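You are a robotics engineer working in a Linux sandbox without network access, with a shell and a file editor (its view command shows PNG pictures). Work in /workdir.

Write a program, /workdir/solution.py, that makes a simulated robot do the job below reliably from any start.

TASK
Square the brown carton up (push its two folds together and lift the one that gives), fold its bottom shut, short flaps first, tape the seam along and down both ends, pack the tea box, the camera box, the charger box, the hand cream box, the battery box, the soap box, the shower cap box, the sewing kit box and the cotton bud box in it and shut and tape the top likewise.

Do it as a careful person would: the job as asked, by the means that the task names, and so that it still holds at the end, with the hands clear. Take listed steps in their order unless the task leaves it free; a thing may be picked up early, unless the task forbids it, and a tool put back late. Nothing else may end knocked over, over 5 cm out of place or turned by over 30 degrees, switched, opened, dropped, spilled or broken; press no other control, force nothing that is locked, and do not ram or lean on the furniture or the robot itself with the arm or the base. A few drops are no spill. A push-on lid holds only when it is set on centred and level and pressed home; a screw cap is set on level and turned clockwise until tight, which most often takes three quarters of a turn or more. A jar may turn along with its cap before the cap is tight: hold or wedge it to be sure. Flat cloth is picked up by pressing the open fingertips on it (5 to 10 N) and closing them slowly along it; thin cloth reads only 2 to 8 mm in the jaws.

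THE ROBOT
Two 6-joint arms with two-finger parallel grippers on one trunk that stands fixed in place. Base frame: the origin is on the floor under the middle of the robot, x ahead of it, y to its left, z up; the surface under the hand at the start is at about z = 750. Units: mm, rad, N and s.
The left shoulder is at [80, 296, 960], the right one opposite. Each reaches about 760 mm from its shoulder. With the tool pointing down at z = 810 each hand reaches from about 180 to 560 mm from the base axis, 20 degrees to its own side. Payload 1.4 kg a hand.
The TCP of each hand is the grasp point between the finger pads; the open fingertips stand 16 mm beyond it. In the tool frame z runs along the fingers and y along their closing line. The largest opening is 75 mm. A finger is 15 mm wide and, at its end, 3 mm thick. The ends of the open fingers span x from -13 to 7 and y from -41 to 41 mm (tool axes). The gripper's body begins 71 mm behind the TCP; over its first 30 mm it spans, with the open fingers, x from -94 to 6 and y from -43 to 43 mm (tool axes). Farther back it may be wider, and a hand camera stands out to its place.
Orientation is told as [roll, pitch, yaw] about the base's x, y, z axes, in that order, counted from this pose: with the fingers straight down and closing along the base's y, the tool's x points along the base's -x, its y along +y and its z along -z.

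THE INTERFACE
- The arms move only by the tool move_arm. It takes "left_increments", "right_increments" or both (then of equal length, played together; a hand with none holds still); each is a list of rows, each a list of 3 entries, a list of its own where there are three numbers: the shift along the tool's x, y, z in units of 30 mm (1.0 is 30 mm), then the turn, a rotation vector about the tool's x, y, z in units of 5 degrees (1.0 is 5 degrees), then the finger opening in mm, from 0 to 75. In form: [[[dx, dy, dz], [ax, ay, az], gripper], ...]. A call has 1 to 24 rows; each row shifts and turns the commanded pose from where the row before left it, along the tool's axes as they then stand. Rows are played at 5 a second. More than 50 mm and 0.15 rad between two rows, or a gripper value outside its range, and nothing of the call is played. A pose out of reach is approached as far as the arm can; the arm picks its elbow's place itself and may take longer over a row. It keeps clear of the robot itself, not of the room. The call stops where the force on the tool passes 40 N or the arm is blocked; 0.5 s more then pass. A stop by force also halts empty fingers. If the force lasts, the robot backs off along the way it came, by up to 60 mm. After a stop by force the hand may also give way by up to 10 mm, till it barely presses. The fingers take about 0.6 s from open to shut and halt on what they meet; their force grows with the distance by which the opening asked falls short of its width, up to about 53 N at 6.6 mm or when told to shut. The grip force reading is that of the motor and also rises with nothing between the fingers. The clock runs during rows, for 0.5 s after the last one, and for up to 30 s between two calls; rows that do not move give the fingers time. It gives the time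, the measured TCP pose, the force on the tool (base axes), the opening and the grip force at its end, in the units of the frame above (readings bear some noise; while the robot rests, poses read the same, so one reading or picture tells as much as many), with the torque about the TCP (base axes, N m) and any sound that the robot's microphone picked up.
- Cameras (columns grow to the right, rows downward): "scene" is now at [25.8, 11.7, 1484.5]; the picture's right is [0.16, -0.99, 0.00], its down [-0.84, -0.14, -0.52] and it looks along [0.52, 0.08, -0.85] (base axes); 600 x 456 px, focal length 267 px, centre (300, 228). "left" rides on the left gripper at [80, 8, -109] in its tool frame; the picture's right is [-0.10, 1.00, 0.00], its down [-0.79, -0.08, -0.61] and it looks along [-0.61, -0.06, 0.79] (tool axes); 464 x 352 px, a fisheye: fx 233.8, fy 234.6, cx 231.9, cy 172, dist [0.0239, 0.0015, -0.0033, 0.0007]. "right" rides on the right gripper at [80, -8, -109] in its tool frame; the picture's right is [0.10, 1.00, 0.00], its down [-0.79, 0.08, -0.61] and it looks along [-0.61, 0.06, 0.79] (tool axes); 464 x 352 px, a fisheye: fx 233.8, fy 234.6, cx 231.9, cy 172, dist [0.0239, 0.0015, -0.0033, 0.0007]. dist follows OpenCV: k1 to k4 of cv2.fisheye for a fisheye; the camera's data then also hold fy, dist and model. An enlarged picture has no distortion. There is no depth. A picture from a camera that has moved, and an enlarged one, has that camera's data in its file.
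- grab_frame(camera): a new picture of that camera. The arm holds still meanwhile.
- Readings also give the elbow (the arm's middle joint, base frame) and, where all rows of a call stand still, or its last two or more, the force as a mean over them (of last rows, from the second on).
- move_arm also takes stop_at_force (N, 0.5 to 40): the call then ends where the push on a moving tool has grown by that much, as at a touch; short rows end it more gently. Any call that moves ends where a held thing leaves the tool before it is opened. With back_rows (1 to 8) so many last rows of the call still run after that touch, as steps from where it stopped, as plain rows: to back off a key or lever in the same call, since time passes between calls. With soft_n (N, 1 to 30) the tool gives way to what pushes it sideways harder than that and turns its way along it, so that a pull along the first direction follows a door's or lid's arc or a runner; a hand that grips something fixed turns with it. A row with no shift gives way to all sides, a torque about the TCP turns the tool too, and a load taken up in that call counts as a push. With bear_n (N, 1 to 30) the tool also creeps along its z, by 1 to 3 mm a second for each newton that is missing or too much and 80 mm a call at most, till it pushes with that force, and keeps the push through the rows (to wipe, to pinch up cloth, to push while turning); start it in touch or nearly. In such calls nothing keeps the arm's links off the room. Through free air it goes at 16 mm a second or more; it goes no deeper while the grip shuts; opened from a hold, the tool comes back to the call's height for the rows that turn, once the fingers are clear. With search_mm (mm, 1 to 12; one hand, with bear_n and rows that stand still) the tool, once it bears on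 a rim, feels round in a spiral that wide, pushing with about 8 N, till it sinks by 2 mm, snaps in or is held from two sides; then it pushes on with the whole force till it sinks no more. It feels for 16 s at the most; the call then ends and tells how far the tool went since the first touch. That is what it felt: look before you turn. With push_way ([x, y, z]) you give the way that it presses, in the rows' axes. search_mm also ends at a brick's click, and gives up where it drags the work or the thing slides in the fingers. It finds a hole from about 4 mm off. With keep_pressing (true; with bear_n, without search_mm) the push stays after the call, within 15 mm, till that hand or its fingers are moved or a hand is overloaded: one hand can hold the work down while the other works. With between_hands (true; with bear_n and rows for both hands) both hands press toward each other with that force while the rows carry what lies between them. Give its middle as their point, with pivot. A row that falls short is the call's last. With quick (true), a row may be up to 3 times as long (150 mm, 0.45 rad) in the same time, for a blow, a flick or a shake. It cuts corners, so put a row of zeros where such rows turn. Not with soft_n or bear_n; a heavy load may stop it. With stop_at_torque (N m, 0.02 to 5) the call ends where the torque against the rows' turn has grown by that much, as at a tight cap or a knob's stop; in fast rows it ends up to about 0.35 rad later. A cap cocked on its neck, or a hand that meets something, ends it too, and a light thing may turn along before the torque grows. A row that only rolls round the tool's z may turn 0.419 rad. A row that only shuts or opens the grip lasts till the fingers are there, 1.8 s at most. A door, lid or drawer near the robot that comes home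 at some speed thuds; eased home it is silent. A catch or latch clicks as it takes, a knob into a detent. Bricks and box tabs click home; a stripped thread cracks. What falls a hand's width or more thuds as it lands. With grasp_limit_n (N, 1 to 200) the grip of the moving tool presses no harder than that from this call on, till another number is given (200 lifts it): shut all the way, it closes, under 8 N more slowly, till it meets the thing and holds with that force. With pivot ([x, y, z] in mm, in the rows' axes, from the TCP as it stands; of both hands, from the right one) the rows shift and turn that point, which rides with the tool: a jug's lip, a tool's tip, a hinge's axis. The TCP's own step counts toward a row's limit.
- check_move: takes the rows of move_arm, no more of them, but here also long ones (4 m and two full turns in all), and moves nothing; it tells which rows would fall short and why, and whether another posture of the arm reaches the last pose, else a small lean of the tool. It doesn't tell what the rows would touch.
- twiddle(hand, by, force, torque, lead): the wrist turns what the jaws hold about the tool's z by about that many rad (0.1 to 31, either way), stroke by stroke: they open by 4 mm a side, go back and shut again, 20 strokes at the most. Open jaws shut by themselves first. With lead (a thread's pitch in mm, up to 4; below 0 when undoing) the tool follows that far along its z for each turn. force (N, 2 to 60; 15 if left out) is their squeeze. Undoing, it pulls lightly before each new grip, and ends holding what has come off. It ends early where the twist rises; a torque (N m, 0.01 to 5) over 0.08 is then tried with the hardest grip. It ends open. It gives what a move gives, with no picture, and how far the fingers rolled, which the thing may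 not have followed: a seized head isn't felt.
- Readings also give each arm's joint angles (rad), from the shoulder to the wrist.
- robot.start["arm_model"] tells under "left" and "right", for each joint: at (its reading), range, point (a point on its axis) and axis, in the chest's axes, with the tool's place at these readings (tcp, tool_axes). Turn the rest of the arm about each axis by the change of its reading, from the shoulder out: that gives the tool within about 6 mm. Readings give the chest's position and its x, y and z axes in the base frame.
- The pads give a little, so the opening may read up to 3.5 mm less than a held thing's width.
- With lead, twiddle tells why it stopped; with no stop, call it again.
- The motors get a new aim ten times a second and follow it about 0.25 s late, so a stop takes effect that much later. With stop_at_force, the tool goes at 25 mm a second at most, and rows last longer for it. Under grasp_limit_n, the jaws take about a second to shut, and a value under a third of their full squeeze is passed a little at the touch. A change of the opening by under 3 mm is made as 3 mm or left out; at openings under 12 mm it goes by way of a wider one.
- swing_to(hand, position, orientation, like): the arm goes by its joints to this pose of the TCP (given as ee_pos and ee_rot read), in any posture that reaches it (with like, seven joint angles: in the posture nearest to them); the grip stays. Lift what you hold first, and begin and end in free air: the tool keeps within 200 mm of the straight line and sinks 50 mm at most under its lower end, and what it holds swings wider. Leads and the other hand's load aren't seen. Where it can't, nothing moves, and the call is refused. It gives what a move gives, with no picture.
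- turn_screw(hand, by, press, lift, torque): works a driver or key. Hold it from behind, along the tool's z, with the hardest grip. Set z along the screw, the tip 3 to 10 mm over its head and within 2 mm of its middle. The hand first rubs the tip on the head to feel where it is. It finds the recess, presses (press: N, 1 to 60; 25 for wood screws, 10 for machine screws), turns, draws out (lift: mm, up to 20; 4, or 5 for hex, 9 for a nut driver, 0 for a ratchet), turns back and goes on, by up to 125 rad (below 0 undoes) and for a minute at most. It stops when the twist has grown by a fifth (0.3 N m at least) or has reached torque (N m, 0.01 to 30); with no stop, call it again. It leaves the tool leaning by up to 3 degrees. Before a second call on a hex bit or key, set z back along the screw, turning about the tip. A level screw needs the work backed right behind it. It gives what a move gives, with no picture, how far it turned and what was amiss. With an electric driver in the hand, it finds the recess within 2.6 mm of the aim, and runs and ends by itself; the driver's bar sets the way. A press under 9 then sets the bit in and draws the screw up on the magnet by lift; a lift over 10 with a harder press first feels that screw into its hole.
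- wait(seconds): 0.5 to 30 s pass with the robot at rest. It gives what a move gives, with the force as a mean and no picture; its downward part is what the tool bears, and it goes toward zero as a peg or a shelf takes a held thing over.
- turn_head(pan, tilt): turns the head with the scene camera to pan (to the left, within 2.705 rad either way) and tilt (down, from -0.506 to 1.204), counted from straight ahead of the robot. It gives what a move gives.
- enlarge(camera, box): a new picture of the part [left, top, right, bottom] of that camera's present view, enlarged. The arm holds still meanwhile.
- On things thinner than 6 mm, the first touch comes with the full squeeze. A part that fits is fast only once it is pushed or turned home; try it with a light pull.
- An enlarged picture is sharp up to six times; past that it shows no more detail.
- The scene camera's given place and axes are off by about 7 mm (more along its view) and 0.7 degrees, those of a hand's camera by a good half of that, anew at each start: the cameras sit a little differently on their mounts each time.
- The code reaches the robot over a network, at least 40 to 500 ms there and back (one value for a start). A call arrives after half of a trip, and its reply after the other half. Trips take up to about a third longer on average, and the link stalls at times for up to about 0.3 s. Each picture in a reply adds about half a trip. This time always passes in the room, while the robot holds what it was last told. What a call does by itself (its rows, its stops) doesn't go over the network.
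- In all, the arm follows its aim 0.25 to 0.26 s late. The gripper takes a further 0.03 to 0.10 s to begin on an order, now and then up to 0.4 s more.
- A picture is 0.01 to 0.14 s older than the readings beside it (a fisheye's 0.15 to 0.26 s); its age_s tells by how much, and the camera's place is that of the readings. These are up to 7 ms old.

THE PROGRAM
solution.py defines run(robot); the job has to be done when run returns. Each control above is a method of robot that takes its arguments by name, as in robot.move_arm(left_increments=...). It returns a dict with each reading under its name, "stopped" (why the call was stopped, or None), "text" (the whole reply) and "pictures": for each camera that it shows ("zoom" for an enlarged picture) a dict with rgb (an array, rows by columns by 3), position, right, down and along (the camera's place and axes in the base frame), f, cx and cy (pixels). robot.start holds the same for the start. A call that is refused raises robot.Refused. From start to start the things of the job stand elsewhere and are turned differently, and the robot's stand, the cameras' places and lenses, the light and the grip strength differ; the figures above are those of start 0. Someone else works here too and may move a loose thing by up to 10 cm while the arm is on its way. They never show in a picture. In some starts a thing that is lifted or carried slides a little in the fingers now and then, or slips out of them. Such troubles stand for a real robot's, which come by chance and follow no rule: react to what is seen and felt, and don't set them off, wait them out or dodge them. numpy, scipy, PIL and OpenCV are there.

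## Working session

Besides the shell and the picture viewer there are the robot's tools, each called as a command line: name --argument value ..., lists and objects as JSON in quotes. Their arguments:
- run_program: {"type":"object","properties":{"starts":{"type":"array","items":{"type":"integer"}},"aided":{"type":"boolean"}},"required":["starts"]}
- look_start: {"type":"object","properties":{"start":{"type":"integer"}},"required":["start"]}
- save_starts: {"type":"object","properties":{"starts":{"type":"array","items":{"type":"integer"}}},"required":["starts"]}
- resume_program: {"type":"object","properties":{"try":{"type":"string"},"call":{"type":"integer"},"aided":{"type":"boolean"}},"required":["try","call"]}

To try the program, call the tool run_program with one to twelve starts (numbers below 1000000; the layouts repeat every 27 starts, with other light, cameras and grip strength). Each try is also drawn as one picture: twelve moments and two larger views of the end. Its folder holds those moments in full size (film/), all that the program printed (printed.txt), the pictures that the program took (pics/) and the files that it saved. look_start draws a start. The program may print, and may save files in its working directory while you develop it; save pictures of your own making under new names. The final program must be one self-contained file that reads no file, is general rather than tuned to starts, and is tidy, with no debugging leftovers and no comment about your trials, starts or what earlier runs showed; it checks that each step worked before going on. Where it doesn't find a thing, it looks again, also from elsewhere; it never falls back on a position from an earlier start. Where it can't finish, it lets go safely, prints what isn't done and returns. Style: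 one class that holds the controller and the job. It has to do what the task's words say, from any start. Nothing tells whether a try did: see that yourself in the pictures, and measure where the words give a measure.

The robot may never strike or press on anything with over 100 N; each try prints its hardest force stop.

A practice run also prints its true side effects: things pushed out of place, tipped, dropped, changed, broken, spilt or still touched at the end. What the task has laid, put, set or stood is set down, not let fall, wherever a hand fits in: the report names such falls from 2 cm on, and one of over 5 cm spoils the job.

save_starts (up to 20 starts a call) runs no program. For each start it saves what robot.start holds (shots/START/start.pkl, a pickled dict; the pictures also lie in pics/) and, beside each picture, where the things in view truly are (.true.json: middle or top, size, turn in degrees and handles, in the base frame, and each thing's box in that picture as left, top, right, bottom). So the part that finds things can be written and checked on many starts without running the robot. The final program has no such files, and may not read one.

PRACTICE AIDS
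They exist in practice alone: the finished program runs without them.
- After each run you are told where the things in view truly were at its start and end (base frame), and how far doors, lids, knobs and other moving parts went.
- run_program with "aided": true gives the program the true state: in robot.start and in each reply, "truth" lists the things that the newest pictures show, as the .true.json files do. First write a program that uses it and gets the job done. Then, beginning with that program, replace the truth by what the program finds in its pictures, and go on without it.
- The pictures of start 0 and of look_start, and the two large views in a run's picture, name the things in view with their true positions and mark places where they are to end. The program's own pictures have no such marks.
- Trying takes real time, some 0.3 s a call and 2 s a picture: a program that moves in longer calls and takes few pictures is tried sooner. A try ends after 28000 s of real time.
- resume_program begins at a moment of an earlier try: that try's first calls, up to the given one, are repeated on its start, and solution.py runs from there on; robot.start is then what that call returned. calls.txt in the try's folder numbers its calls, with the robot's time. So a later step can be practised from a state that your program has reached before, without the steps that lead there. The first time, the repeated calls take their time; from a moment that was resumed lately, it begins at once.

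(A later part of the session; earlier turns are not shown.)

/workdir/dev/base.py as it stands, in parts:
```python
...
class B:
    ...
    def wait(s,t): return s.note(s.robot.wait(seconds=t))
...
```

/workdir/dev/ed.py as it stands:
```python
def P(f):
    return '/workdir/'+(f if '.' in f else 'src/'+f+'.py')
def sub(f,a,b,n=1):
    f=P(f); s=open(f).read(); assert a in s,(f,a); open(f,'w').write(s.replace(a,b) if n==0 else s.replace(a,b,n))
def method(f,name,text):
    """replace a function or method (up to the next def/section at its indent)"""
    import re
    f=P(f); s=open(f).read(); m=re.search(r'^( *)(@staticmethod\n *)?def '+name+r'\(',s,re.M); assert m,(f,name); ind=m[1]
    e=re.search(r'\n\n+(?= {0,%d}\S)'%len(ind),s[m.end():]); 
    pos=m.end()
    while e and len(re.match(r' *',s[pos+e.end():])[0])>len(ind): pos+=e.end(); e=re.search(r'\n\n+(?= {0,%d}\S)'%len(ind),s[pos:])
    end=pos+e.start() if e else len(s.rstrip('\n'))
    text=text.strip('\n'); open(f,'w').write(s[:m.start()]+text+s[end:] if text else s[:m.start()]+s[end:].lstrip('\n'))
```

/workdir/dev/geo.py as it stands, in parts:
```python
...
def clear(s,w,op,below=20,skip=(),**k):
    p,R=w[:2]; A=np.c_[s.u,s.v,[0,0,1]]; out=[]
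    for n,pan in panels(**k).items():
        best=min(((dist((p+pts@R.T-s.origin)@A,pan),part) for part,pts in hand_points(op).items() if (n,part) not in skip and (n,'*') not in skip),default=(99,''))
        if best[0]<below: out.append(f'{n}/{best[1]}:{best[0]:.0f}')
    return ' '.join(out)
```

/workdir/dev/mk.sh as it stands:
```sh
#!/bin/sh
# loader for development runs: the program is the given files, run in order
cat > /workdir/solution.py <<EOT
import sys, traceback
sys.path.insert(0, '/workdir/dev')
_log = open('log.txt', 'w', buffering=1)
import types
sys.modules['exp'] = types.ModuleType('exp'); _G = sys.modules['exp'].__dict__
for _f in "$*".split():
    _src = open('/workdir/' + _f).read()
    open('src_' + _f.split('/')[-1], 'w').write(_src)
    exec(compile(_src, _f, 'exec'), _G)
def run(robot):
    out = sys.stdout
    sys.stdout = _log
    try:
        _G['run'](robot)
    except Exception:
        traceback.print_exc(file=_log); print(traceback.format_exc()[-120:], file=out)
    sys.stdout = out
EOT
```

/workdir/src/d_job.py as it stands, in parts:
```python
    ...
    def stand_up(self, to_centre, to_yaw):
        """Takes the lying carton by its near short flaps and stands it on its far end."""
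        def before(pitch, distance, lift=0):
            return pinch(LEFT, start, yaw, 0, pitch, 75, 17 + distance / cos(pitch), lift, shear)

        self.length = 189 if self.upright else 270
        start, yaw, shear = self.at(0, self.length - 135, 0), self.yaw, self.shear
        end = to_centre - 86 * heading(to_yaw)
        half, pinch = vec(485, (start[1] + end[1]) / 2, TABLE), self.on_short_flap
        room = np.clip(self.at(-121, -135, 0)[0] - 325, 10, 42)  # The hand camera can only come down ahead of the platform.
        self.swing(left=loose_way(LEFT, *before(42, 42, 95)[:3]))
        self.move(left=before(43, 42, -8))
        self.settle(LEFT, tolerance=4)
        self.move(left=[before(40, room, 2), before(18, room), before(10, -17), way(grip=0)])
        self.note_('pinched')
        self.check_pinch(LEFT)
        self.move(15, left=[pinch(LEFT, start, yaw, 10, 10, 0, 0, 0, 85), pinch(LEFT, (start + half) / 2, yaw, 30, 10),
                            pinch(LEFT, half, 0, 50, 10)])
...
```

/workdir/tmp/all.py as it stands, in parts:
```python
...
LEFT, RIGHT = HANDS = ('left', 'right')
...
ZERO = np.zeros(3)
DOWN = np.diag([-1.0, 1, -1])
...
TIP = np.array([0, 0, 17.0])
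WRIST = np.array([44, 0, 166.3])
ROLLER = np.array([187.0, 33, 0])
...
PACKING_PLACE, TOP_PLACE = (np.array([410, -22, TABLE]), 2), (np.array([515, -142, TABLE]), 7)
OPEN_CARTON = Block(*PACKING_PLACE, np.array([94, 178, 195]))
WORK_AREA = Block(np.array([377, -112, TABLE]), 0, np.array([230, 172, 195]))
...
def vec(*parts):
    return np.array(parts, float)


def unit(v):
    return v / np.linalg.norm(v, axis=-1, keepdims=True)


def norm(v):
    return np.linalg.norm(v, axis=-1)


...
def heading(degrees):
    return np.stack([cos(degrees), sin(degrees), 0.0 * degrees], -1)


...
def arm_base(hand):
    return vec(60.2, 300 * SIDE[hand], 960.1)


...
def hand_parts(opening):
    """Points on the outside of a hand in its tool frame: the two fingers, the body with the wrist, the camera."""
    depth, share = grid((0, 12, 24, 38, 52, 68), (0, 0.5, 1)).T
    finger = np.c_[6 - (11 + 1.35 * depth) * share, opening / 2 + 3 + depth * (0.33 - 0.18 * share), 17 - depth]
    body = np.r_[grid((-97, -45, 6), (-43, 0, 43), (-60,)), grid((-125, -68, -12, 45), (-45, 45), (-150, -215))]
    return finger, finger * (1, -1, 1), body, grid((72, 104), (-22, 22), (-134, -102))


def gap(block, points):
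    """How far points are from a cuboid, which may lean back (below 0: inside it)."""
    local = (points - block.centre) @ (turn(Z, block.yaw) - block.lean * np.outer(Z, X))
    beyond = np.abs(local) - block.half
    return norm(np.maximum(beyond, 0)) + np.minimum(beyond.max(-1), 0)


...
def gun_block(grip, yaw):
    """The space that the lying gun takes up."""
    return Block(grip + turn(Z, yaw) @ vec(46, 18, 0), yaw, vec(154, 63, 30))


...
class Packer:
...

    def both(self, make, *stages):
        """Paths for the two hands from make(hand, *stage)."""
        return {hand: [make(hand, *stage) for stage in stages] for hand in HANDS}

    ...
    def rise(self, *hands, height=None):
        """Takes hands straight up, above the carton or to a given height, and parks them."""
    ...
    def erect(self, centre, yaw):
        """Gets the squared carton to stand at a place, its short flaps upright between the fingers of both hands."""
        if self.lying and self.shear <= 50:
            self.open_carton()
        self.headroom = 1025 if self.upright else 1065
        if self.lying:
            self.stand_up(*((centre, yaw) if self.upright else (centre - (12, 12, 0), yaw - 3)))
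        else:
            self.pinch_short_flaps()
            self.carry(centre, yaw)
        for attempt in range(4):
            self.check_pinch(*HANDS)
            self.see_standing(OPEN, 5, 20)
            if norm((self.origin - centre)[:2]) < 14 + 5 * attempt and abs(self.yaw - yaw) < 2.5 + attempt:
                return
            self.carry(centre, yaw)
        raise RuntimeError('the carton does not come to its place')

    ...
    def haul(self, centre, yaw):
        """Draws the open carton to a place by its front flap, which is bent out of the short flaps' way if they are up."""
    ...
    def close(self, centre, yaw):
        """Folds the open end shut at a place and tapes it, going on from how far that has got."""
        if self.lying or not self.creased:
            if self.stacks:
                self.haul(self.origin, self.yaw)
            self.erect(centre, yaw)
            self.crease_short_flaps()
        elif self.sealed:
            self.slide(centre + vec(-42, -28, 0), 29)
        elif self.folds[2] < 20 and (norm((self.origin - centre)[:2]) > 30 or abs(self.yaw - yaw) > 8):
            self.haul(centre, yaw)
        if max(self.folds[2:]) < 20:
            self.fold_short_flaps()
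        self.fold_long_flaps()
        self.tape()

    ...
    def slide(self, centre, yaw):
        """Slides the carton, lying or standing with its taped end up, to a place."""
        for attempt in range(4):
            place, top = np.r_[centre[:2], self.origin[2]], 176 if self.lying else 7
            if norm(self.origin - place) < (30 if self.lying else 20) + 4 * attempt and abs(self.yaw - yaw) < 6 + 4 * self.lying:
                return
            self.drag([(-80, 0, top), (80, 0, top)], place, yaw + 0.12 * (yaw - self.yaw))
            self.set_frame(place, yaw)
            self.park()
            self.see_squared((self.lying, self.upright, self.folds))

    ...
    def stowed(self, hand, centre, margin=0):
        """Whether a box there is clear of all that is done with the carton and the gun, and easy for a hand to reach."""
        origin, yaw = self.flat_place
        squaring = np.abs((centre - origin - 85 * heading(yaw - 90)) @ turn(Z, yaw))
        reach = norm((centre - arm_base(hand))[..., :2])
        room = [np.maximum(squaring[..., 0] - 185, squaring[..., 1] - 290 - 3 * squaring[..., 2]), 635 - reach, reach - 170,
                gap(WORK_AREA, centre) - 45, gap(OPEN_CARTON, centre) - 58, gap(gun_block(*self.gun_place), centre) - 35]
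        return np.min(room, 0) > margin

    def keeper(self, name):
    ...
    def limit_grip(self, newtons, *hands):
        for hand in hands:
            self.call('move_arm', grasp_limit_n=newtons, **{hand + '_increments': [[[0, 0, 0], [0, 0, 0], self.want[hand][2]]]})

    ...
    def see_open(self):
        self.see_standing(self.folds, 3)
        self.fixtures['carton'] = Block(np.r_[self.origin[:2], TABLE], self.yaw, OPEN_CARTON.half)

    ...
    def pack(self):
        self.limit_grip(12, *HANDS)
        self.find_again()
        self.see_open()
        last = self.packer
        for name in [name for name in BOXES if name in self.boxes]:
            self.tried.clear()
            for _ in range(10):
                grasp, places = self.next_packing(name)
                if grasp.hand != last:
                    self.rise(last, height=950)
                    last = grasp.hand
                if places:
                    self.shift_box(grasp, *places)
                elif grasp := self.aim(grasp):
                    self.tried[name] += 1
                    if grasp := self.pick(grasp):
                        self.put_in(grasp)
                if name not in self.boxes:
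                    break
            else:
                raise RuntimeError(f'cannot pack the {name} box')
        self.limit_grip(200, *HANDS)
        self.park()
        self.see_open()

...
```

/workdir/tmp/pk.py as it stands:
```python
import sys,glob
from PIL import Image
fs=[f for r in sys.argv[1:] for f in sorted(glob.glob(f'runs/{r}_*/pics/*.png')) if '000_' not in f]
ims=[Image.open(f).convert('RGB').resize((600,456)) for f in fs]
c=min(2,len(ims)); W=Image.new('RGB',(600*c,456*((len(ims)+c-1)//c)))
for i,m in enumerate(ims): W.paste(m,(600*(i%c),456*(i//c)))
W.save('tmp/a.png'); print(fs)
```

```bash
cd /workdir && head -6 runs/177*/log.txt | cut -c1-200
```

```text
TEXT 173 left hand out of reach, approached as far as the arm can: row 4 (row 4: the arm would meet the robot's body; short by 5.0 mm and 0.122 rad)
181 carton 460 -111 9 91 0 0 2 0 S q=0.91 
--ck 181 stand t 309.8
Traceback (most recent call last):
  File "solution.py", line 14, in run
    _G['run'](robot)
```

```bash
cd /workdir && sed -i 's/\[0\] - 325, 10, 42)/[0] - 328, 10, 42)/' src/d_job.py && for d in runs/1[3-7]*_start*/; do [ -f $d/log.txt ] && sed -n '/splayed t/,/packed t/p' $d/log.txt | awk -v d=$(basename $d) '/ c=/{split($5,a,"="); if(a[2]>22) print d,$0} / carton /{if(py!="" && (($3-px)^2+($4-py)^2>100)) print d,"MOVED",px,py,"->",$0; px=$3;py=$4}' ; done | cut -c1-130; cat dryall.sh; sed -n 1,60p dry.py
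```

```text
135_start1014 464 charg l grasp c=51 pitch=75 at=[543. 136. 767.] d=[9. 1. 5.],3 sc=1.5 None
135_start1016 341 camer l grasp c=23 pitch=52 at=[626. 201. 773.] d=[-0. -1.  1.],-2 sc=1.7 None
135_start1016 439 soap l grasp c=23 pitch=85 at=[255. 201. 762.] d=[-5.  2. -1.],1 sc=1.2 None
135_start1017 MOVED 407 -24 -> 477 carton 387 -12 1 90 -32 -35 4 -4 S q=0.94 
135_start1031 648 cotto l grasp c=43 pitch=42 at=[615. 134. 761.] d=[-2.  1.  4.],4 sc=1.9 None
135_start1032 428 hand  l grasp c=26 pitch=52 at=[672. 224. 768.] d=[0. 3. 0.],0 sc=1.5 None
151_start1038 585 cotto l grasp c=24 pitch=42 at=[658. 131. 761.] d=[ 0.  2. -0.],-0 sc=1.9 None
151_start1039 MOVED 405 -24 -> 487 carton 412 -55 -1 90 -34 -36 1 -1 S q=0.90 
154_start1043 339 camer l grasp c=23 pitch=46 at=[618. 199. 772.] d=[ 6. -3.  0.],-1 sc=1.6 None
154_start1063 425 camer l grasp c=26 pitch=46 at=[528. 212. 772.] d=[ 3. -3.  0.],0 sc=1.8 None
154_start1063 599 sewin l grasp c=31 pitch=42 at=[667. 125. 760.] d=[ 4. -6.  1.],1 sc=2.3 None
154_start1063 609 sewin l grasp c=34 pitch=42 at=[671. 118. 760.] d=[-2. -0.  1.],3 sc=2.4 None
168_start2053 571 soap l grasp c=25 pitch=85 at=[371. 249. 762.] d=[ 1.  4. 11.],8 sc=1.4 None
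168_start2053 580 soap l grasp c=27 pitch=85 at=[372. 253. 762.] d=[-3.  3. 17.],-8 sc=1.4 None
168_start2053 608 soap l grasp c=24 pitch=85 at=[371. 249. 762.] d=[-5.  2. 22.],0 sc=1.7 None
168_start2053 615 sewin l grasp c=35 pitch=85 at=[345. 220. 760.] d=[4. 2. 1.],0 sc=2.4 None
168_start2053 669 soap l grasp c=28 pitch=46 at=[428. 222. 762.] d=[-1.  7.  0.],5 sc=1.1 None
168_start2053 832 soap l grasp c=24 pitch=83 at=[539. 230. 762.] d=[-14.   3.   6.],-4 sc=0.7 None
168_start2065 596 batte l grasp c=31 pitch=46 at=[625. 132. 764.] d=[-2.  3.  0.],-0 sc=2.0 None
171_start1100 431 batte l grasp c=26 pitch=46 at=[684. 197. 764.] d=[7. 4. 5.],1 sc=1.9 None
171_start1102 406 charg l grasp c=48 pitch=58 at=[558. 129. 767.] d=[-1.  3.  2.],-2 sc=1.4 None
171_start1102 MOVED 411 -28 -> 430 carton 398 -74 -3 90 -45 -34 2 -2 S q=0.93 
171_start1106 590 batte l grasp c=23 pitch=58 at=[647. 199. 764.] d=[7. 2. 1.],0 sc=2.0 None
171_start1117 452 camer l grasp c=24 pitch=46 at=[531. 210. 772.] d=[ 1. -1. -1.],-1 sc=1.9 None
#!/bin/sh
python3 dry.py 0 >/dev/null 2>&1
echo ${*:-0 1 2 3 5 6 7 8 9 10 11 12 13 14 15 16 17 18 19 20 21 22 23 24 25 26} | tr ' ' '\n' | xargs -P2 -I{} sh -c 'NOCAT=1 python3 dry.py {} > tmp/dry/{}.txt 2>&1; echo "{}: $(grep -o "ROOM.*\|Trouble.*\|Not done.*\|.*Error.*" tmp/dry/{}.txt | sed "s/ROOM [0-9]* //" | sort -u | tr "\n" ";") n=$(grep -o "[a-z]*:[lr]P*[0-9]*" tmp/dry/{}.txt | wc -l) max=$(grep -o "[a-z]*:[lr]P*[0-9]*" tmp/dry/{}.txt | sed "s/.*[a-zP]//" | sort -n | tail -1)"'
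"""kinematic dry run of the loader's files (no physics): finds unreachable poses"""
import sys,os,re,pickle,json,glob,types,numpy as np
sys.path.insert(0,'/workdir/dev'); os.makedirs('/workdir/tmp/dry',exist_ok=True); os.chdir('/workdir/tmp/dry')
sys.modules['exp']=types.ModuleType('exp'); G=sys.modules['exp'].__dict__
os.environ.get('NOCAT') or os.system('cd /workdir; cat src/*.py > tmp/all.py')
for f in re.search(r'in "(.*)"\.split',open('/workdir/solution.py').read()).group(1).split(): exec(compile(open('/workdir/'+f).read(),f,'exec'),G)
from exp import *
S=int(sys.argv[1]) if len(sys.argv)>1 else 1; G['DRY']=True
T={t['name']:t for f in glob.glob(f'/workdir/shots/{S}/pics/*.true.json') for t in json.load(open(f))['things']}
FLAT=[(375,-38,12),(470,-60,0),(500,-131,7),(456,-123,-12),(325,-192,-43),(520,-110,0),(481,-19,15),(377,15,-3),(442,-74,-10),(420,-10,0),(524,-111,-17),(410,-70,4),(389,-138,-5),(466,-101,4),(414, 4, -10),(420, -10, 0),(470, -10, 0),(327, -76, 13),(440, -120, 7),(426, -73, -12),(470, -10, 0),(418, -58, 8),(385, -121, 10),(366, -62, 4),(438, 39, -3),(330, 35, -2),(493, -102, 5)][S]
class R:
    class Refused(Exception): pass
    start=pickle.load(open(f'/workdir/shots/{S}/start.pkl','rb'))
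    def __getattr__(s,n): return lambda **k: dict(s.start,stopped=None,text='',truth=[],pictures=dict(s.start['pictures'],zoom=s.start['pictures']['scene']))
D=Dev; rp=D.read_pose; D.read_pose=lambda s,h: s.sent[h] if hasattr(s,'sent') else rp(s,h)
ps=D.pose; D.pose=lambda s,h: s.want[h][:2] if hasattr(s,'want') else ps(s,h)
D.show=D.ang=D.ang2=D.ck=D.settle=D.retrim=D.where=D.note_=D.report_roller=D.report_packed=D.touch=D.troller=D.calibrate=D.report=D.report_carton=D.report_gun=D.brief=D.check_pinch=lambda *a,**k:None
D.holds=D.pinches=lambda *a:True
D.find_boxes=lambda s,*names:s.boxes.update({n:s.boxes.get(n) or Block(vec(*T[n+' box']['centre']),T[n+' box']['yaw'],vec(*BOXES[n])/2) for n in names if n+' box' in T})
G['fit_box']=lambda v,b,*a:(b._replace(centre=v.position+(b.centre-v.position)/RANGE),2)
def lk(s,c):
    v=make_view(R.start['pictures'][c])
    if c=='scene': return v
    p,Q=s.pose(c); return v._replace(position=p+Q@[80,0,-109])
D.look=lk; D.zoom=lambda s,*a:s.look('scene')
D.sightings=lambda s,v:{}
def fc(v,b,st,x,sp):
    x=x.copy()
    if st==(True,False) and x[4]<5 and not hasattr(D,'moved'): x[:2]=vec(*FLAT[:2])+85*heading(FLAT[2]-90)[:2]; x[3]=FLAT[2]
    return Fit(1+(st[0]==getattr(D,'dlying',0)),1,st,x)
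G['fit_carton']=fc
pu=D.pull
def pull(s,g):
    pu(s,g); b=s.boxes[g.name]; o=(b.centre-arm_base(g.hand))*(1,1,0); s.boxes[g.name]=b._replace(centre=b.centre-unit(o)*np.clip(norm(o)-650,35,70))
D.pull=pull
D.report=lambda s,g,*a:print(f"{g.name[:3]}:{g.hand[0]}{'' if g.width else 'P'}{g.cost:.0f}",end=' ')
bp=D.best_place
def bp2(s,g,*a):
    r=bp(s,g,*a)
    if r[0]>30+60*(r[1][2]-s.boxes[g.name].half[2]>755) and sys._getframe(1).f_code.co_name=='shift_box': print('ROOM 0 place',g.name,round(r[0]))
    return r
D.best_place=bp2
if os.path.exists('/workdir/dev/drystub.py'): exec(open('/workdir/dev/drystub.py').read())
pl=D.play; seen=set()
def say(*a):
    if a[:3] not in seen: seen.add(a[:3]); print(' ',*a)
def caller():
    f=sys._getframe(2)
    while f.f_code.co_name in('move','swing','loose_way','g','park','rise','<dictcomp>','<listcomp>'): f=f.f_back
    return f.f_code.co_name,f.f_lineno
def play(s,rows,*a,**k):
    for h in rows:
        q=np.array([r[0] for r in rows[h]]); p,R=forward(h,q); m=inverse(h,p,R)[1]; c=p+R@[88,0,-118]
        if m.min()<.02: say('tight',*caller(),h,round(m.min(),2),p[m.argmin()].round(),np.degrees(q[m.argmin()]).round())
        b=hand_gap(Block(vec(45,0,750),0,vec(125,445,105)),p,R)<8
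        if b.any(): say('body',*caller(),h,c[b][0].round())
        f=sys._getframe(1); names=[]
        while f: names.append(f.f_code.co_name); f=f.f_back
        if getattr(s,'model',None) is not None:
            import geo
```

```bash
cd /workdir && cat > tmp/e.py <<'EOF'
import sys; sys.path.insert(0,'dev')
from ed import *
sub('e_boxes',"""        reach = norm((centre - arm_base(hand))[..., :2])
""","""        out = (centre - arm_base(hand)) * (1, 1, 0)
""")
sub('e_boxes',"""3 * squaring[..., 2]), 635 - reach, reach - 170,
                gap(WORK_AREA, centre) - 45, gap(OPEN_CARTON, centre) - 58, gap(gun_block(*self.gun_place), centre) - 35]
""","""3 * squaring[..., 2]),
                635 - norm(out), norm(out) - 170, gap(WORK_AREA, centre) - 45, gap(gun_block(*self.gun_place), centre) - 35,
                gap(OPEN_CARTON, centre) - 58, gap(OPEN_CARTON, centre - 150 * unit(out)) - 36]
""")
sub('f_pack',"""            self.tried.clear()
""","""            self.tried.clear()
            if self.is_off(*PACKING_PLACE):
                self.rise(height=950)
                self.limit_grip(200, RIGHT)
                self.haul(*PACKING_PLACE)
                self.limit_grip(12, RIGHT)
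                self.see_open()
""")
sub('d_job',"""self.folds[2] < 20 and (norm((self.origin - centre)[:2]) > 30 or abs(self.yaw - yaw) > 8):""","""self.folds[2] < 20 and self.is_off(centre, yaw):""")
sub('d_job',"""    def both(self""","""    def is_off(self, centre, yaw, distance=30, angle=8):
        return norm((self.origin - centre)[:2]) > distance or abs(self.yaw - yaw) > angle

    def both(self""")
sub('d_job',"if norm((self.origin - centre)[:2]) < 14 + 5 * attempt and abs(self.yaw - yaw) < 2.5 + attempt:","if not self.is_off(centre, yaw, 14 + 5 * attempt, 2.5 + attempt):")
sub('d_job',"if norm(self.origin - place) < (30 if self.lying else 20) + 4 * attempt and abs(self.yaw - yaw) < 6 + 4 * self.lying:","if not self.is_off(centre, yaw, (30 if self.lying else 20) + 4 * attempt, 10 if self.lying else 6):")
EOF
python3 tmp/e.py; cat src/*.py > tmp/all.py; dev/mk.sh tmp/all.py dev/d.py dev/e1.py; ./dryall.sh 2>&1 | sort -n | cut -c1-200
```

```text
0:  n=19 max=18
1:  n=21 max=18
2: aim 2018 left lever 0  8 68 of 17 69 [435. 324. 859.] [435. 312. 950.];place battery 79; n=23 max=20
3: place battery 37; n=24 max=20
5: aim 2018 left lever 2  10 67 of 18 69 [418. 324. 856.] [419. 312. 950.];aim 2020 left lever 2  1 60 of 5 69 [358. 253. 926.] [358. 253. 828.]; n=24 max=35
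6:  n=20 max=30
7:  n=15 max=12
8:  n=23 max=19
9:  n=17 max=13
10: place battery 52;place cotton bud 42; n=24 max=50
11:  n=20 max=14
12:  n=22 max=20
13: place battery 37;place cotton bud 61;place hand cream 67;place shower cap 48; n=29 max=26
14:  n=17 max=15
15:  n=15 max=13
16:  n=21 max=22
17:  n=16 max=20
18: place hand cream 31;place tea 42; n=24 max=19
19:  n=19 max=18
20:  n=19 max=22
21:  n=18 max=16
22:  n=20 max=25
23:  n=16 max=14
24:  n=16 max=18
25:  n=15 max=12
26: place cotton bud 62;place shower cap 80;place tea 42; n=25 max=29
```

```bash
cd /workdir && sed -n '/ck 186/,/ck [0-9]* taped/p' runs/171_start1104/log.txt | cut -c1-190
```

```text
--ck 186 long t 336.8
189 gun [ 408. -590.] 29 m=0.54 None
201 roller [ 1.1  4.  18.1] m=0.96 seen [160.6  16.9  32. ]
207 lays ['rip'] rip l tip=[-77. -11.  11.] err=[-1. -9.  4.] op=52.8 r tip=[135.  -1.  -6.] err=[ 1. -1.  0.] op=21.8 
208 lays ['rip'] rip l tip=[-76. -11.  11.] err=[-1. -8.  4.] op=52.8 r tip=[102.  -5.  15.] err=[-5. -5. -4.] op=21.8 
209 roller [ 1.   4.4 18. ] m=1.00 seen [101.7  -5.6  19. ]
210 lays ['rip', 'rip'] rip, rip l tip=[-76. -11.  11.] err=[-1. -8.  4.] op=52.8 r tip=[37. -3. 20.] err=[ 2. -3.  1.] op=21.8 
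215 lays ['rip', 'rip'] rip, rip l tip=[-79.  63.  13.] err=[ 1. -1.  3.] op=0.0 r tip=[-24.  -3.  20.] err=[ 1. -3.  1.] op=21.8 
216 roller [ 3.4  0.2 13. ] m=0.97 seen [-19.5  -7.8  19. ]
217 lays ['rip', 'rip', 'rip'] rip, rip, rip l tip=[-79.  63.  13.] err=[ 1. -1.  3.] op=0.0 r tip=[-83.  -3.  17.] err=[ 5. -3. -2.] op=21.8 
218 roller [-17.7  17.7  34.3] m=0.62 seen [-109.4    7.8   19. ]
219 lays ['nothing'] l tip=[-79.  63.  13.] err=[ 1. -1.  3.] op=0.0 r tip=[-110.   -0.   20.] err=[ 0. -0.  1.] op=21.8 
222 lays ['rip'] rip l tip=[-79.  63.  13.] err=[ 1. -1.  3.] op=0.0 r tip=[-83.   3.  13.] err=[54.  3. 63.] op=21.8 
236 carton 439 -153 30 89 90 90 82 86 S q=0.86  rip snap
237 tape heard False covered 0.99
TROUBLE 237 <lambda>:2296 close:1778 tape:1739
Trouble: the tape does not cover the seam and both ends
246 carton 439 -153 30 89 90 90 82 84 S q=0.88 
251 carton 424 -146 27 89 90 90 82 85 S q=0.88 
257 carton 431 -148 26 88 90 90 82 86 S q=0.91 
--ck 257 long t 469.0
260 gun [ 417. -595.] 30 m=0.57 None
270 roller [ 1.9  4.7 18.6] m=0.95 seen [162.   19.2  31.2]
275 lays ['rip'] rip l tip=[-94. -15.  10.] err=[-14.  -9.   3.] op=52.0 r tip=[134.  -0.  -4.] err=[ 0. -0.  2.] op=21.8 
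276 lays ['rip'] rip l tip=[-94. -15.  10.] err=[-14.  -9.   3.] op=52.0 r tip=[103.  -6.  15.] err=[-4. -6. -4.] op=21.8 
277 roller [ 1.9  4.7 18.7] m=1.00 seen [103.2  -5.9  19. ]
278 lays ['rip', 'rip'] rip, rip l tip=[-93. -15.  10.] err=[-14.  -9.   3.] op=52.0 r tip=[37. -1. 20.] err=[ 2. -1.  1.] op=21.8 
283 lays ['rip', 'rip'] rip, rip l tip=[-79.  64.  13.] err=[1. 0. 3.] op=0.0 r tip=[-22.  -0.  19.] err=[ 3. -0. -0.] op=21.8 
284 roller [ 5. -1. 16.] m=0.98 seen [-15.   -2.2  19. ]
285 lays ['rip', 'rip', 'rip'] rip, rip, rip l tip=[-79.  64.  13.] err=[1. 0. 3.] op=0.0 r tip=[-84.  -2.  16.] err=[ 4. -2. -3.] op=21.8 
286 roller [ 8.7 -1.2 21.4] m=0.68 seen [-75.7   2.1  19. ]
TEXT 287 the left forearm leant on something, up to 8 N
287 lays ['rip'] rip l tip=[-79.  64.  13.] err=[1. 0. 3.] op=0.0 r tip=[-92.  -8.  18.] err=[18. -8. -1.] op=21.8 
TEXT 288 the left forearm leant on something, up to 16 N
TEXT 289 the left forearm leant on something, up to 17 N
290 lays ['rip'] rip l tip=[-79.  70.  13.] err=[1. 6. 3.] op=0.0 r tip=[-82.   2.  15.] err=[55.  2. 65.] op=22.0 
304 carton 432 -146 26 89 90 90 82 85 S q=0.85  rip snap
305 tape heard False covered 1.00
TROUBLE 305 <lambda>:2296 close:1778 tape:1739
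Trouble: the tape does not cover the seam and both ends
314 carton 432 -146 26 89 90 90 82 85 S q=0.85 
317 carton 439 -146 26 89 90 90 82 86 S q=0.89 
--ck 317 long t 581.9
320 gun [ 423. -605.] 32 m=0.66 None
330 roller [ 1.9  5.5 16.5] m=0.95 seen [159.1  17.   32.5]
334 lays ['rip'] rip l tip=[-91. -16.  10.] err=[-13.  -9.   3.] op=52.0 r tip=[134.  -0.  -9.] err=[ 0. -0. -3.] op=21.8 
335 lays ['rip'] rip l tip=[-91. -15.  10.] err=[-13.  -9.   3.] op=52.0 r tip=[105.  -3.  15.] err=[-2. -3. -4.] op=21.8 
336 roller [ 1.9  5.5 16.5] m=1.00 seen [104.8  -2.9  19. ]
337 lays ['rip', 'rip'] rip, rip l tip=[-91. -15.  10.] err=[-13.  -9.   3.] op=52.0 r tip=[40.  0. 20.] err=[5. 0. 1.] op=21.8 
342 lays ['rip', 'rip'] rip, rip l tip=[-79.  65.  13.] err=[1. 1. 3.] op=0.0 r tip=[-20.   2.  19.] err=[ 5.  2. -0.] op=21.8 
343 roller [ 5.4 -0.7 14. ] m=0.98 seen [-12.9   0.6  19. ]
344 lays ['rip', 'rip', 'rip'] rip, rip, rip l tip=[-79.  65.  13.] err=[1. 1. 3.] op=0.0 r tip=[-84.  -0.  16.] err=[ 4. -0. -3.] op=21.8 
345 roller [ 8.6 -0.2 19.3] m=0.51 seen [-75.8   4.3  19. ]
TEXT 346 the left forearm leant on something, up to 12 N
346 lays ['nothing'] l tip=[-79.  65.  13.] err=[1. 1. 3.] op=0.0 r tip=[-76. -12.  19.] err=[ 34. -12.  -0.] op=21.8 
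TEXT 347 the left forearm leant on something, up to 18 N
TEXT 348 the left forearm leant on something, up to 18 N
349 lays ['nothing'] l tip=[-79.  75.  13.] err=[ 1. 11.  3.] op=0.0 r tip=[-82.   6.  15.] err=[55.  6. 65.] op=22.0 
TEXT 350 the left forearm leant on something, up to 6 N
TEXT 351 the left forearm leant on something, up to 9 N
352 lays ['nothing'] l tip=[-79.  74.  12.] err=[ 1. 10.  2.] op=0.0 r tip=[-82.   4.  14.] err=[55.  4. 64.] op=22.0 
355 lays ['snap', 'rip'] snap, rip l tip=[-79.  74.  13.] err=[ 1. 10.  3.] op=0.0 r tip=[-83.  -1.  15.] err=[54. -1. 65.] op=22.0 
368 carton 445 -143 26 89 90 90 82 85 S q=0.86  rip rip snap
369 tape heard False covered 1.00
TROUBLE 369 <lambda>:2296 close:1778 tape:1739
Trouble: the tape does not cover the seam and both ends
378 carton 445 -143 26 89 90 90 82 85 S q=0.86 
383 carton 427 -146 28 89 90 90 82 84 S q=0.86 
386 carton 433 -146 27 88 90 90 82 86 S q=0.92 
--ck 386 long t 715.8
388 gun [ 439. -617.] 33 m=0.73 None
391 gun [ 440. -621.] 33 m=0.83 None
402 gun [ 411. -595.] 30 m=0.83 None
--ck 403 gun t 746.3
406 gun [ 414. -593.] 30 m=0.55 None
418 roller [ 1.4  4.7 17.1] m=0.96 seen [160.5  16.9  32.3]
424 lays ['rip'] rip l tip=[-92. -14.  10.] err=[-15.  -8.   3.] op=51.8 r tip=[135.   1.  -3.] err=[1. 1. 3.] op=21.8 
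425 lays ['rip'] rip l tip=[-92. -14.  10.] err=[-15.  -8.   3.] op=51.8 r tip=[99. -7. 14.] err=[-8. -7. -5.] op=21.8 
426 roller [ 1.4  5.  16.5] m=1.00 seen [99.2 -7.3 19. ]
427 lays ['rip', 'rip'] rip, rip l tip=[-92. -14.  10.] err=[-15.  -8.   3.] op=51.8 r tip=[35. -4. 20.] err=[-0. -4.  1.] op=21.8 
432 lays ['rip'] rip l tip=[-80.  65.  13.] err=[0. 1. 3.] op=0.0 r tip=[-26.  -2.  19.] err=[-1. -2.  0.] op=21.8 
433 roller [ 3.8  0.6 12.6] m=0.97 seen [-20.7  -6.   19. ]
434 lays ['rip', 'rip'] rip, rip l tip=[-80.  65.  13.] err=[0. 1. 3.] op=0.0 r tip=[-91.  -4.  18.] err=[-3. -4. -1.] op=21.8 
435 roller [ 7.4 -0.7 21.1] m=0.54 seen [-83.8   2.1  19. ]
TEXT 436 the left forearm leant on something, up to 9 N
436 lays ['nothing'] l tip=[-80.  65.  13.] err=[0. 1. 3.] op=0.0 r tip=[-98. -11.  18.] err=[ 12. -11.  -1.] op=21.8 
TEXT 437 the left forearm leant on something, up to 16 N
TEXT 438 the left forearm leant on something, up to 16 N
439 lays ['rip'] rip l tip=[-80.  70.  13.] err=[0. 6. 3.] op=0.0 r tip=[-144.    3.  -44.] err=[-7.  3.  6.] op=21.8 
453 carton 435 -146 28 89 90 90 82 86 S q=0.84  snap
454 tape heard True covered 1.00
--ck 454 taped t 843.4
```

```bash
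cd /workdir && cat > solution.py <<'EOF'
def run(robot):
    print({k:v for k,v in robot.start.items() if 'elbow' in k or 'ee_' in k})
    robot.enlarge(camera='scene', box=[140,120,480,378])
    robot.grab_frame(camera='right')
EOF
```

```text
(no output)
```

resume_program --try "171_start1104" --call 288

```text
start 1104: the program ran to its end; ended at 528 s after 2 calls; force stops 0; side effects: post carton back bottom is still touched; post gun is still touched; picture: runs/178_start1104/film.png
truly, at the start (base frame, mm): tea box middle [413.0, 332.0, 773.0], turned 5.0 degrees; brown carton inside top [393.0, 41.0, 838.0], turned -93.0 degrees; camera box middle [359.0, 435.0, 772.0], turned 169.0 degrees; charger box middle [443.0, 225.0, 767.0], turned -83.0 degrees; hand cream box middle [557.0, 316.0, 768.0], turned -51.0 degrees; battery box middle [664.0, 123.0, 764.0], turned 40.0 degrees; soap box middle [354.0, 220.0, 762.0], turned -152.0 degrees; shower cap box middle [543.0, 217.0, 762.0], turned -125.0 degrees; sewing kit box middle [630.0, 225.0, 760.0], turned -39.0 degrees; cotton bud box middle [670.0, 32.0, 761.0], turned 120.0 degrees; brown carton back bottom flap middle [336.0, -126.0, 762.0], turned to 0.0 degrees (shut 90.0, open 0.0); brown carton front bottom flap middle [344.0, 44.0, 752.0], turned to 0.0 degrees (shut 90.0, open 0.0); brown carton left bottom flap middle [350.0, 79.0, 759.0], turned to 0.0 degrees (shut 90.0, open 0.0); brown carton back wall middle [430.0, -130.0, 762.0], turned to 178.0 degrees (shut 90.0, open 0.0); brown carton left wall middle [440.0, 74.0, 759.0], turned to 2.0 degrees (shut 90.0, open 0.0); brown carton back top flap middle [524.0, -135.0, 762.0], turned to 0.0 degrees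 (shut 90.0, open 0.0)
truly, at the end (base frame, mm): brown carton middle [357.0, -177.0, 888.0], turned -64.0 degrees; tea box middle [413.0, 332.0, 773.0], turned 5.0 degrees; brown carton inside top [435.0, -139.0, 932.0], turned -64.0 degrees; camera box middle [359.0, 435.0, 772.0], turned 169.0 degrees; charger box middle [443.0, 225.0, 767.0], turned -83.0 degrees; hand cream box middle [557.0, 316.0, 768.0], turned -51.0 degrees; battery box middle [486.0, 449.0, 764.0], turned -21.0 degrees; soap box middle [354.0, 220.0, 762.0], turned -152.0 degrees; shower cap box middle [543.0, 217.0, 762.0], turned -125.0 degrees; sewing kit box middle [630.0, 225.0, 760.0], turned -39.0 degrees; cotton bud box middle [527.0, 529.0, 761.0], turned -165.0 degrees; blue tape gun middle [312.0, 1.0, 1075.0], turned -65.0 degrees; brown carton left bottom flap middle [401.0, -70.0, 933.0], turned to 90.0 degrees (shut 90.0, open 0.0); brown carton back bottom flap middle [476.0, -124.0, 938.0], turned to 90.3 degrees (shut 90.0, open 0.0); brown carton left wall middle [384.0, -31.0, 886.0], turned to 88.5 degrees (shut 90.0, open 0.0); brown carton back wall middle [515.0, -106.0, 888.0], turned to 91.5 degrees (shut 90.0, open 0.0)
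truly, parts that move: brown carton back bottom flap turns from 90 (shut) to 0 (open) degrees: 0 at the start, 0 to 90.3 on the way, 90.3 at the end; brown carton front bottom flap turns from 90 (shut) to 0 (open) degrees: 0 at the start, -1.5 to 90.3 on the way, 90.2 at the end; brown carton left bottom flap turns from 90 (shut) to 0 (open) degrees: 0 at the start, -2.2 to 106.5 on the way, 90 at the end; brown carton back wall turns from 90 (shut) to 0 (open) degrees: 178 at the start, 55.3 to 178 on the way, 91.5 at the end; brown carton left wall turns from 90 (shut) to 0 (open) degrees: 2 at the start, 2 to 124.7 on the way, 88.5 at the end; brown carton back top flap turns from 90 (shut) to 0 (open) degrees: 0 at the start, -0.9 to 0.8 on the way, -0.9 at the end; brown carton left top flap turns from 90 (shut) to 0 (open) degrees: 0 at the start, 0 to 0 on the way, -0 at the end; brown carton front top flap turns from 90 (shut) to 0 (open) degrees: 0 at the start, -0.1 to 1 on the way, 0.6 at the end
{'left_ee_pos': [462.4, -28.6, 952.7], 'left_ee_rot': [-1.101, -0.532, -0.412], 'left_elbow': [257.9, 216.9, 1137.9], 'right_ee_pos': [273.7, 47.6, 1101.9], 'right_ee_rot': [-1.59, -0.702, 2.017], 'right_elbow': [61.0, -294.1, 1224.1]}
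```

```bash
cd /workdir && python3 tmp/pk.py 178; grep -h "leant" runs/1[3-7]*/log.txt | sed 's/TEXT [0-9]* //' | sort | uniq -c | sort -rn | head; grep -l "leant" runs/1[3-7]*/log.txt
```

```text
['runs/178_start1104/pics/334_zoom.png', 'runs/178_start1104/pics/335_right.png']
      7 the left forearm leant on something, up to 5 N
      5 the left forearm leant on something, up to 6 N
      5 the left forearm leant on something, up to 4 N
      4 the right forearm leant on something, up to 8 N
      4 the right forearm leant on something, up to 6 N
      3 the right forearm leant on something, up to 7 N
      3 the left forearm leant on something, up to 16 N
      2 the right forearm leant on something, up to 5 N
      2 the right forearm leant on something, up to 4 N
      2 the left forearm leant on something, up to 9 N
runs/130_start26/log.txt
runs/132_start26/log.txt
runs/151_start1037/log.txt
runs/154_start1045/log.txt
runs/154_start1051/log.txt
runs/162_start1052/log.txt
runs/162_start1090/log.txt
runs/168_start1024/log.txt
runs/168_start2046/log.txt
runs/168_start2095/log.txt
runs/171_start1104/log.txt
runs/171_start1105/log.txt
runs/171_start1106/log.txt
runs/171_start1107/log.txt
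```

View /workdir/tmp/a.png

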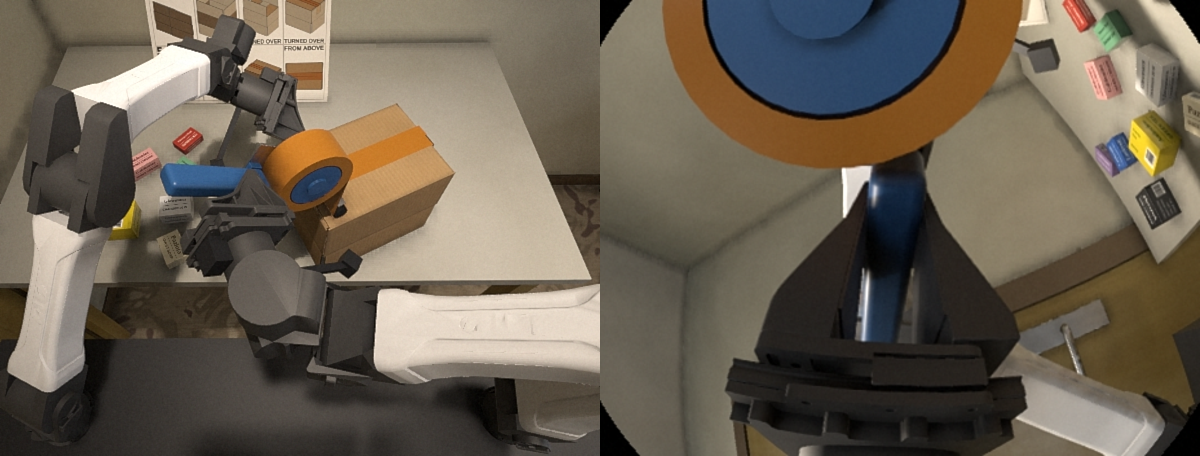

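```bash
cd /workdir && cat > tmp/cl.py <<'EOF'
exec(open('tmp/all.py').read())
np.set_printoptions(precision=0,suppress=True,linewidth=200)
def P(p,r): return vec(*p),Rotation.from_euler('xyz',r).as_matrix()@DOWN
pl,Rl=P([462.4,-28.6,952.7],[-1.101,-0.532,-0.412]); pr,Rr=P([273.7,47.6,1101.9],[-1.59,-0.702,2.017])
o=vec(435,-139,932.6); A=np.c_[heading(-64),heading(26),Z]
L=lambda x:(x-o)@A
for n,x in dict(tip=TIP,cam=vec(80,8,-109),cam2=vec(104,8,-118),wrist=-WRIST,body=vec(-45,0,-71)).items(): print('left',n,L(pl+Rl@x))
print('left body',L(pl+hand_parts(0)[2]@Rl.T)); print('cam',L(pl+hand_parts(0)[3]@Rl.T))
for n,x in dict(tcp=ZERO,roller=ROLLER+vec(2,4,18),roll=vec(82,-25,8),end=vec(-108,0,-10),cam=vec(80,-8,-109)).items(): print('right',n,L(pr+Rr@x))
print('gun mid',L(vec(312,1,1075)))
EOF
python3 tmp/cl.py; python3 - <<'EOF'
from PIL import Image
Image.open('/workdir/runs/178_start1104/film.png').size
import glob; print(glob.glob('/workdir/runs/178_start1104/film/*'))
EOF
```

```text
left tip [-74.  64.  13.]
left cam [-221.   91.   16.]
left cam2 [-244.   83.    7.]
left wrist [-184.  186.  107.]
left body [-111.  136.   71.]
left body [[ -71.  132.  126.]
 [ -69.  159.   93.]
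 [ -67.  186.   60.]
 [-105.  103.   99.]
 [-103.  130.   66.]
 [-101.  157.   33.]
 [-139.   74.   74.]
 [-136.  101.   40.]
 [-134.  129.    7.]
 [-120.  194.  177.]
 [-169.  228.  202.]
 [-116.  251.  107.]
 [-165.  286.  133.]
 [-158.  162.  148.]
 [-207.  196.  173.]
 [-153.  219.   79.]
 [-202.  254.  104.]
 [-195.  131.  119.]
 [-243.  165.  145.]
 [-190.  188.   50.]
 [-239.  222.   75.]
 [-232.   99.   90.]
 [-281.  133.  116.]
 [-227.  156.   21.]
 [-276.  191.   47.]]
cam [[-236.   90.   53.]
 [-212.   73.   40.]
 [-234.  118.   19.]
 [-210.  101.    6.]
 [-257.   72.   37.]
 [-233.   55.   24.]
 [-255.  100.    3.]
 [-231.   83.  -10.]]
right tcp [-238.  -63.  169.]
right roller [-118.  -45.   19.]
right roll [-160.  -56.  136.]
right end [-321.  -73.  239.]
right cam [-174. -173.  122.]
gun mid [-180.  -49.  142.]
['/workdir/runs/178_start1104/film/10_424s.png', '/workdir/runs/178_start1104/film/05_125s.png', '/workdir/runs/178_start1104/film/04_98s.png', '/workdir/runs/178_start1104/film/03_76s.png', '/workdir/runs/178_start1104/film/01_28s.png', '/workdir/runs/178_start1104/film/00_0s.png', '/workdir/runs/178_start1104/film/02_54s.png', '/workdir/runs/178_start1104/film/06_169s.png', '/workdir/runs/178_start1104/film/11_528s.png', '/workdir/runs/178_start1104/film/07_213s.png', '/workdir/runs/178_start1104/film/09_342s.png', '/workdir/runs/178_start1104/film/08_269s.png']
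```

View /workdir/runs/178_start1104/film.png

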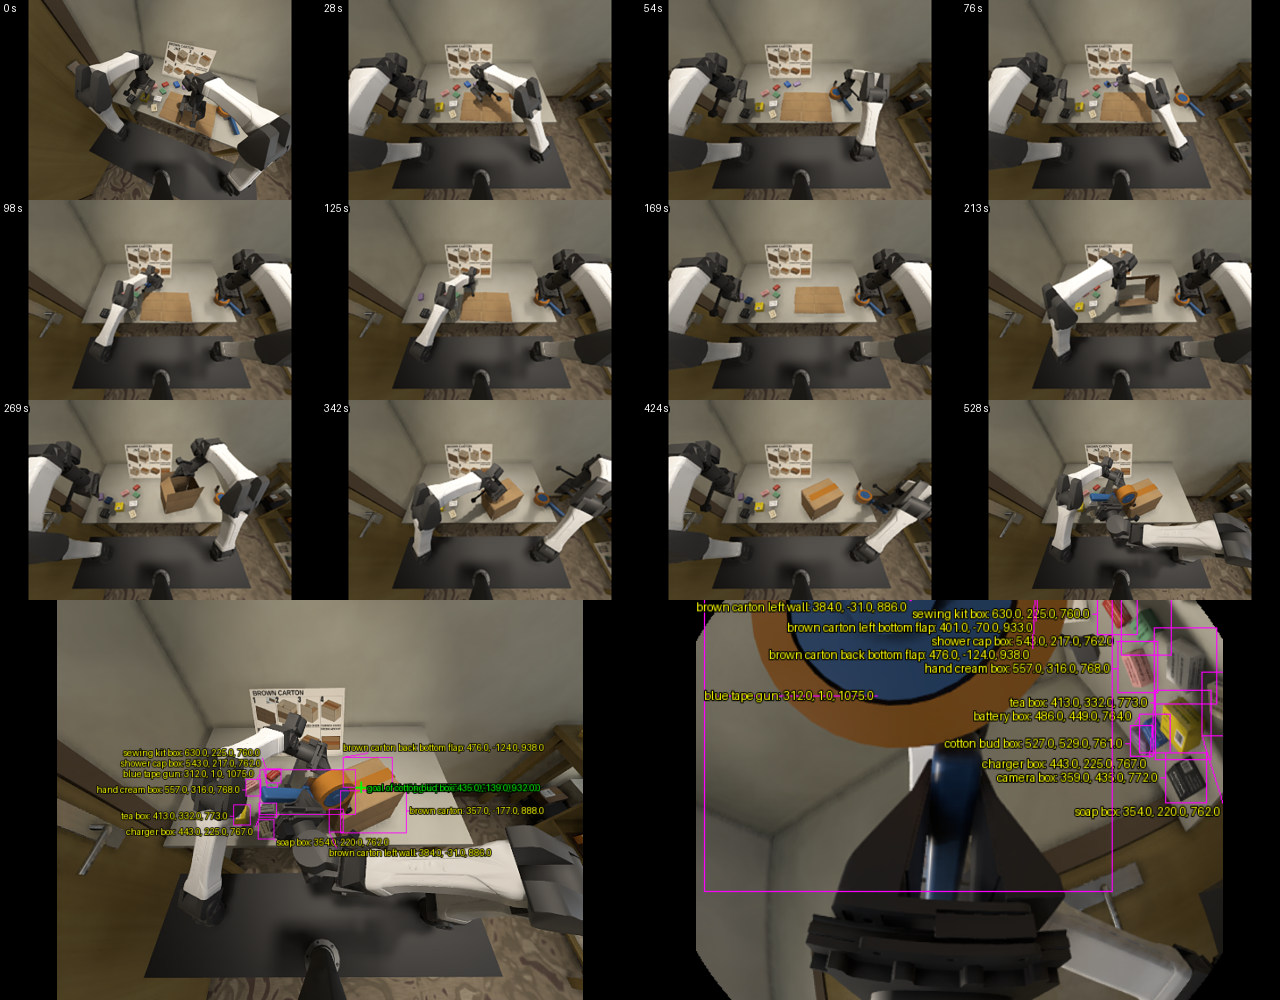

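```bash
cd /workdir && cat > solution.py <<'EOF'
def run(robot):
    open('t.txt','w').write(robot.start['text']+'\n\n'+robot.wait(seconds=1)['text'])
    robot.enlarge(camera='scene', box=[200,160,370,289])
    robot.grab_frame(camera='left')
EOF
```

```text
(no output)
```

resume_program --try "171_start1104" --call 288

```text
start 1104: the program ran to its end; ended at 529 s after 3 calls; force stops 0; side effects: post carton back bottom is still touched; post gun is still touched; picture: runs/179_start1104/film.png
truly, at the start (base frame, mm): tea box middle [413.0, 332.0, 773.0], turned 5.0 degrees; brown carton inside top [393.0, 41.0, 838.0], turned -93.0 degrees; camera box middle [359.0, 435.0, 772.0], turned 169.0 degrees; charger box middle [443.0, 225.0, 767.0], turned -83.0 degrees; hand cream box middle [557.0, 316.0, 768.0], turned -51.0 degrees; battery box middle [664.0, 123.0, 764.0], turned 40.0 degrees; soap box middle [354.0, 220.0, 762.0], turned -152.0 degrees; shower cap box middle [543.0, 217.0, 762.0], turned -125.0 degrees; sewing kit box middle [630.0, 225.0, 760.0], turned -39.0 degrees; cotton bud box middle [670.0, 32.0, 761.0], turned 120.0 degrees; brown carton back bottom flap middle [336.0, -126.0, 762.0], turned to 0.0 degrees (shut 90.0, open 0.0); brown carton front bottom flap middle [344.0, 44.0, 752.0], turned to 0.0 degrees (shut 90.0, open 0.0); brown carton left bottom flap middle [350.0, 79.0, 759.0], turned to 0.0 degrees (shut 90.0, open 0.0); brown carton back wall middle [430.0, -130.0, 762.0], turned to 178.0 degrees (shut 90.0, open 0.0); brown carton left wall middle [440.0, 74.0, 759.0], turned to 2.0 degrees (shut 90.0, open 0.0); brown carton back top flap middle [524.0, -135.0, 762.0], turned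 to 0.0 degrees (shut 90.0, open 0.0)
truly, at the end (base frame, mm): brown carton middle [357.0, -177.0, 888.0], turned -64.0 degrees; tea box middle [413.0, 332.0, 773.0], turned 5.0 degrees; brown carton inside top [435.0, -139.0, 932.0], turned -64.0 degrees; camera box middle [359.0, 435.0, 772.0], turned 169.0 degrees; charger box middle [443.0, 225.0, 767.0], turned -83.0 degrees; hand cream box middle [557.0, 316.0, 768.0], turned -51.0 degrees; battery box middle [486.0, 449.0, 764.0], turned -21.0 degrees; soap box middle [354.0, 220.0, 762.0], turned -152.0 degrees; shower cap box middle [543.0, 217.0, 762.0], turned -125.0 degrees; sewing kit box middle [630.0, 225.0, 760.0], turned -39.0 degrees; cotton bud box middle [527.0, 529.0, 761.0], turned -165.0 degrees; blue tape gun middle [312.0, 1.0, 1075.0], turned -65.0 degrees; brown carton left bottom flap middle [401.0, -70.0, 933.0], turned to 90.0 degrees (shut 90.0, open 0.0); brown carton back bottom flap middle [476.0, -124.0, 938.0], turned to 90.3 degrees (shut 90.0, open 0.0); brown carton left wall middle [384.0, -31.0, 886.0], turned to 88.5 degrees (shut 90.0, open 0.0); brown carton back wall middle [515.0, -106.0, 887.0], turned to 91.5 degrees (shut 90.0, open 0.0)
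truly, parts that move: brown carton back bottom flap turns from 90 (shut) to 0 (open) degrees: 0 at the start, 0 to 90.3 on the way, 90.3 at the end; brown carton front bottom flap turns from 90 (shut) to 0 (open) degrees: 0 at the start, 0 to 0 on the way, 0 at the end; brown carton left bottom flap turns from 90 (shut) to 0 (open) degrees: 0 at the start, 0 to 90 on the way, 90 at the end; brown carton back wall turns from 90 (shut) to 0 (open) degrees: 178 at the start, 91.5 to 178 on the way, 91.5 at the end; brown carton left wall turns from 90 (shut) to 0 (open) degrees: 2 at the start, 2 to 88.5 on the way, 88.5 at the end; brown carton back top flap turns from 90 (shut) to 0 (open) degrees: 0 at the start, 0 to 0 on the way, 0 at the end
```

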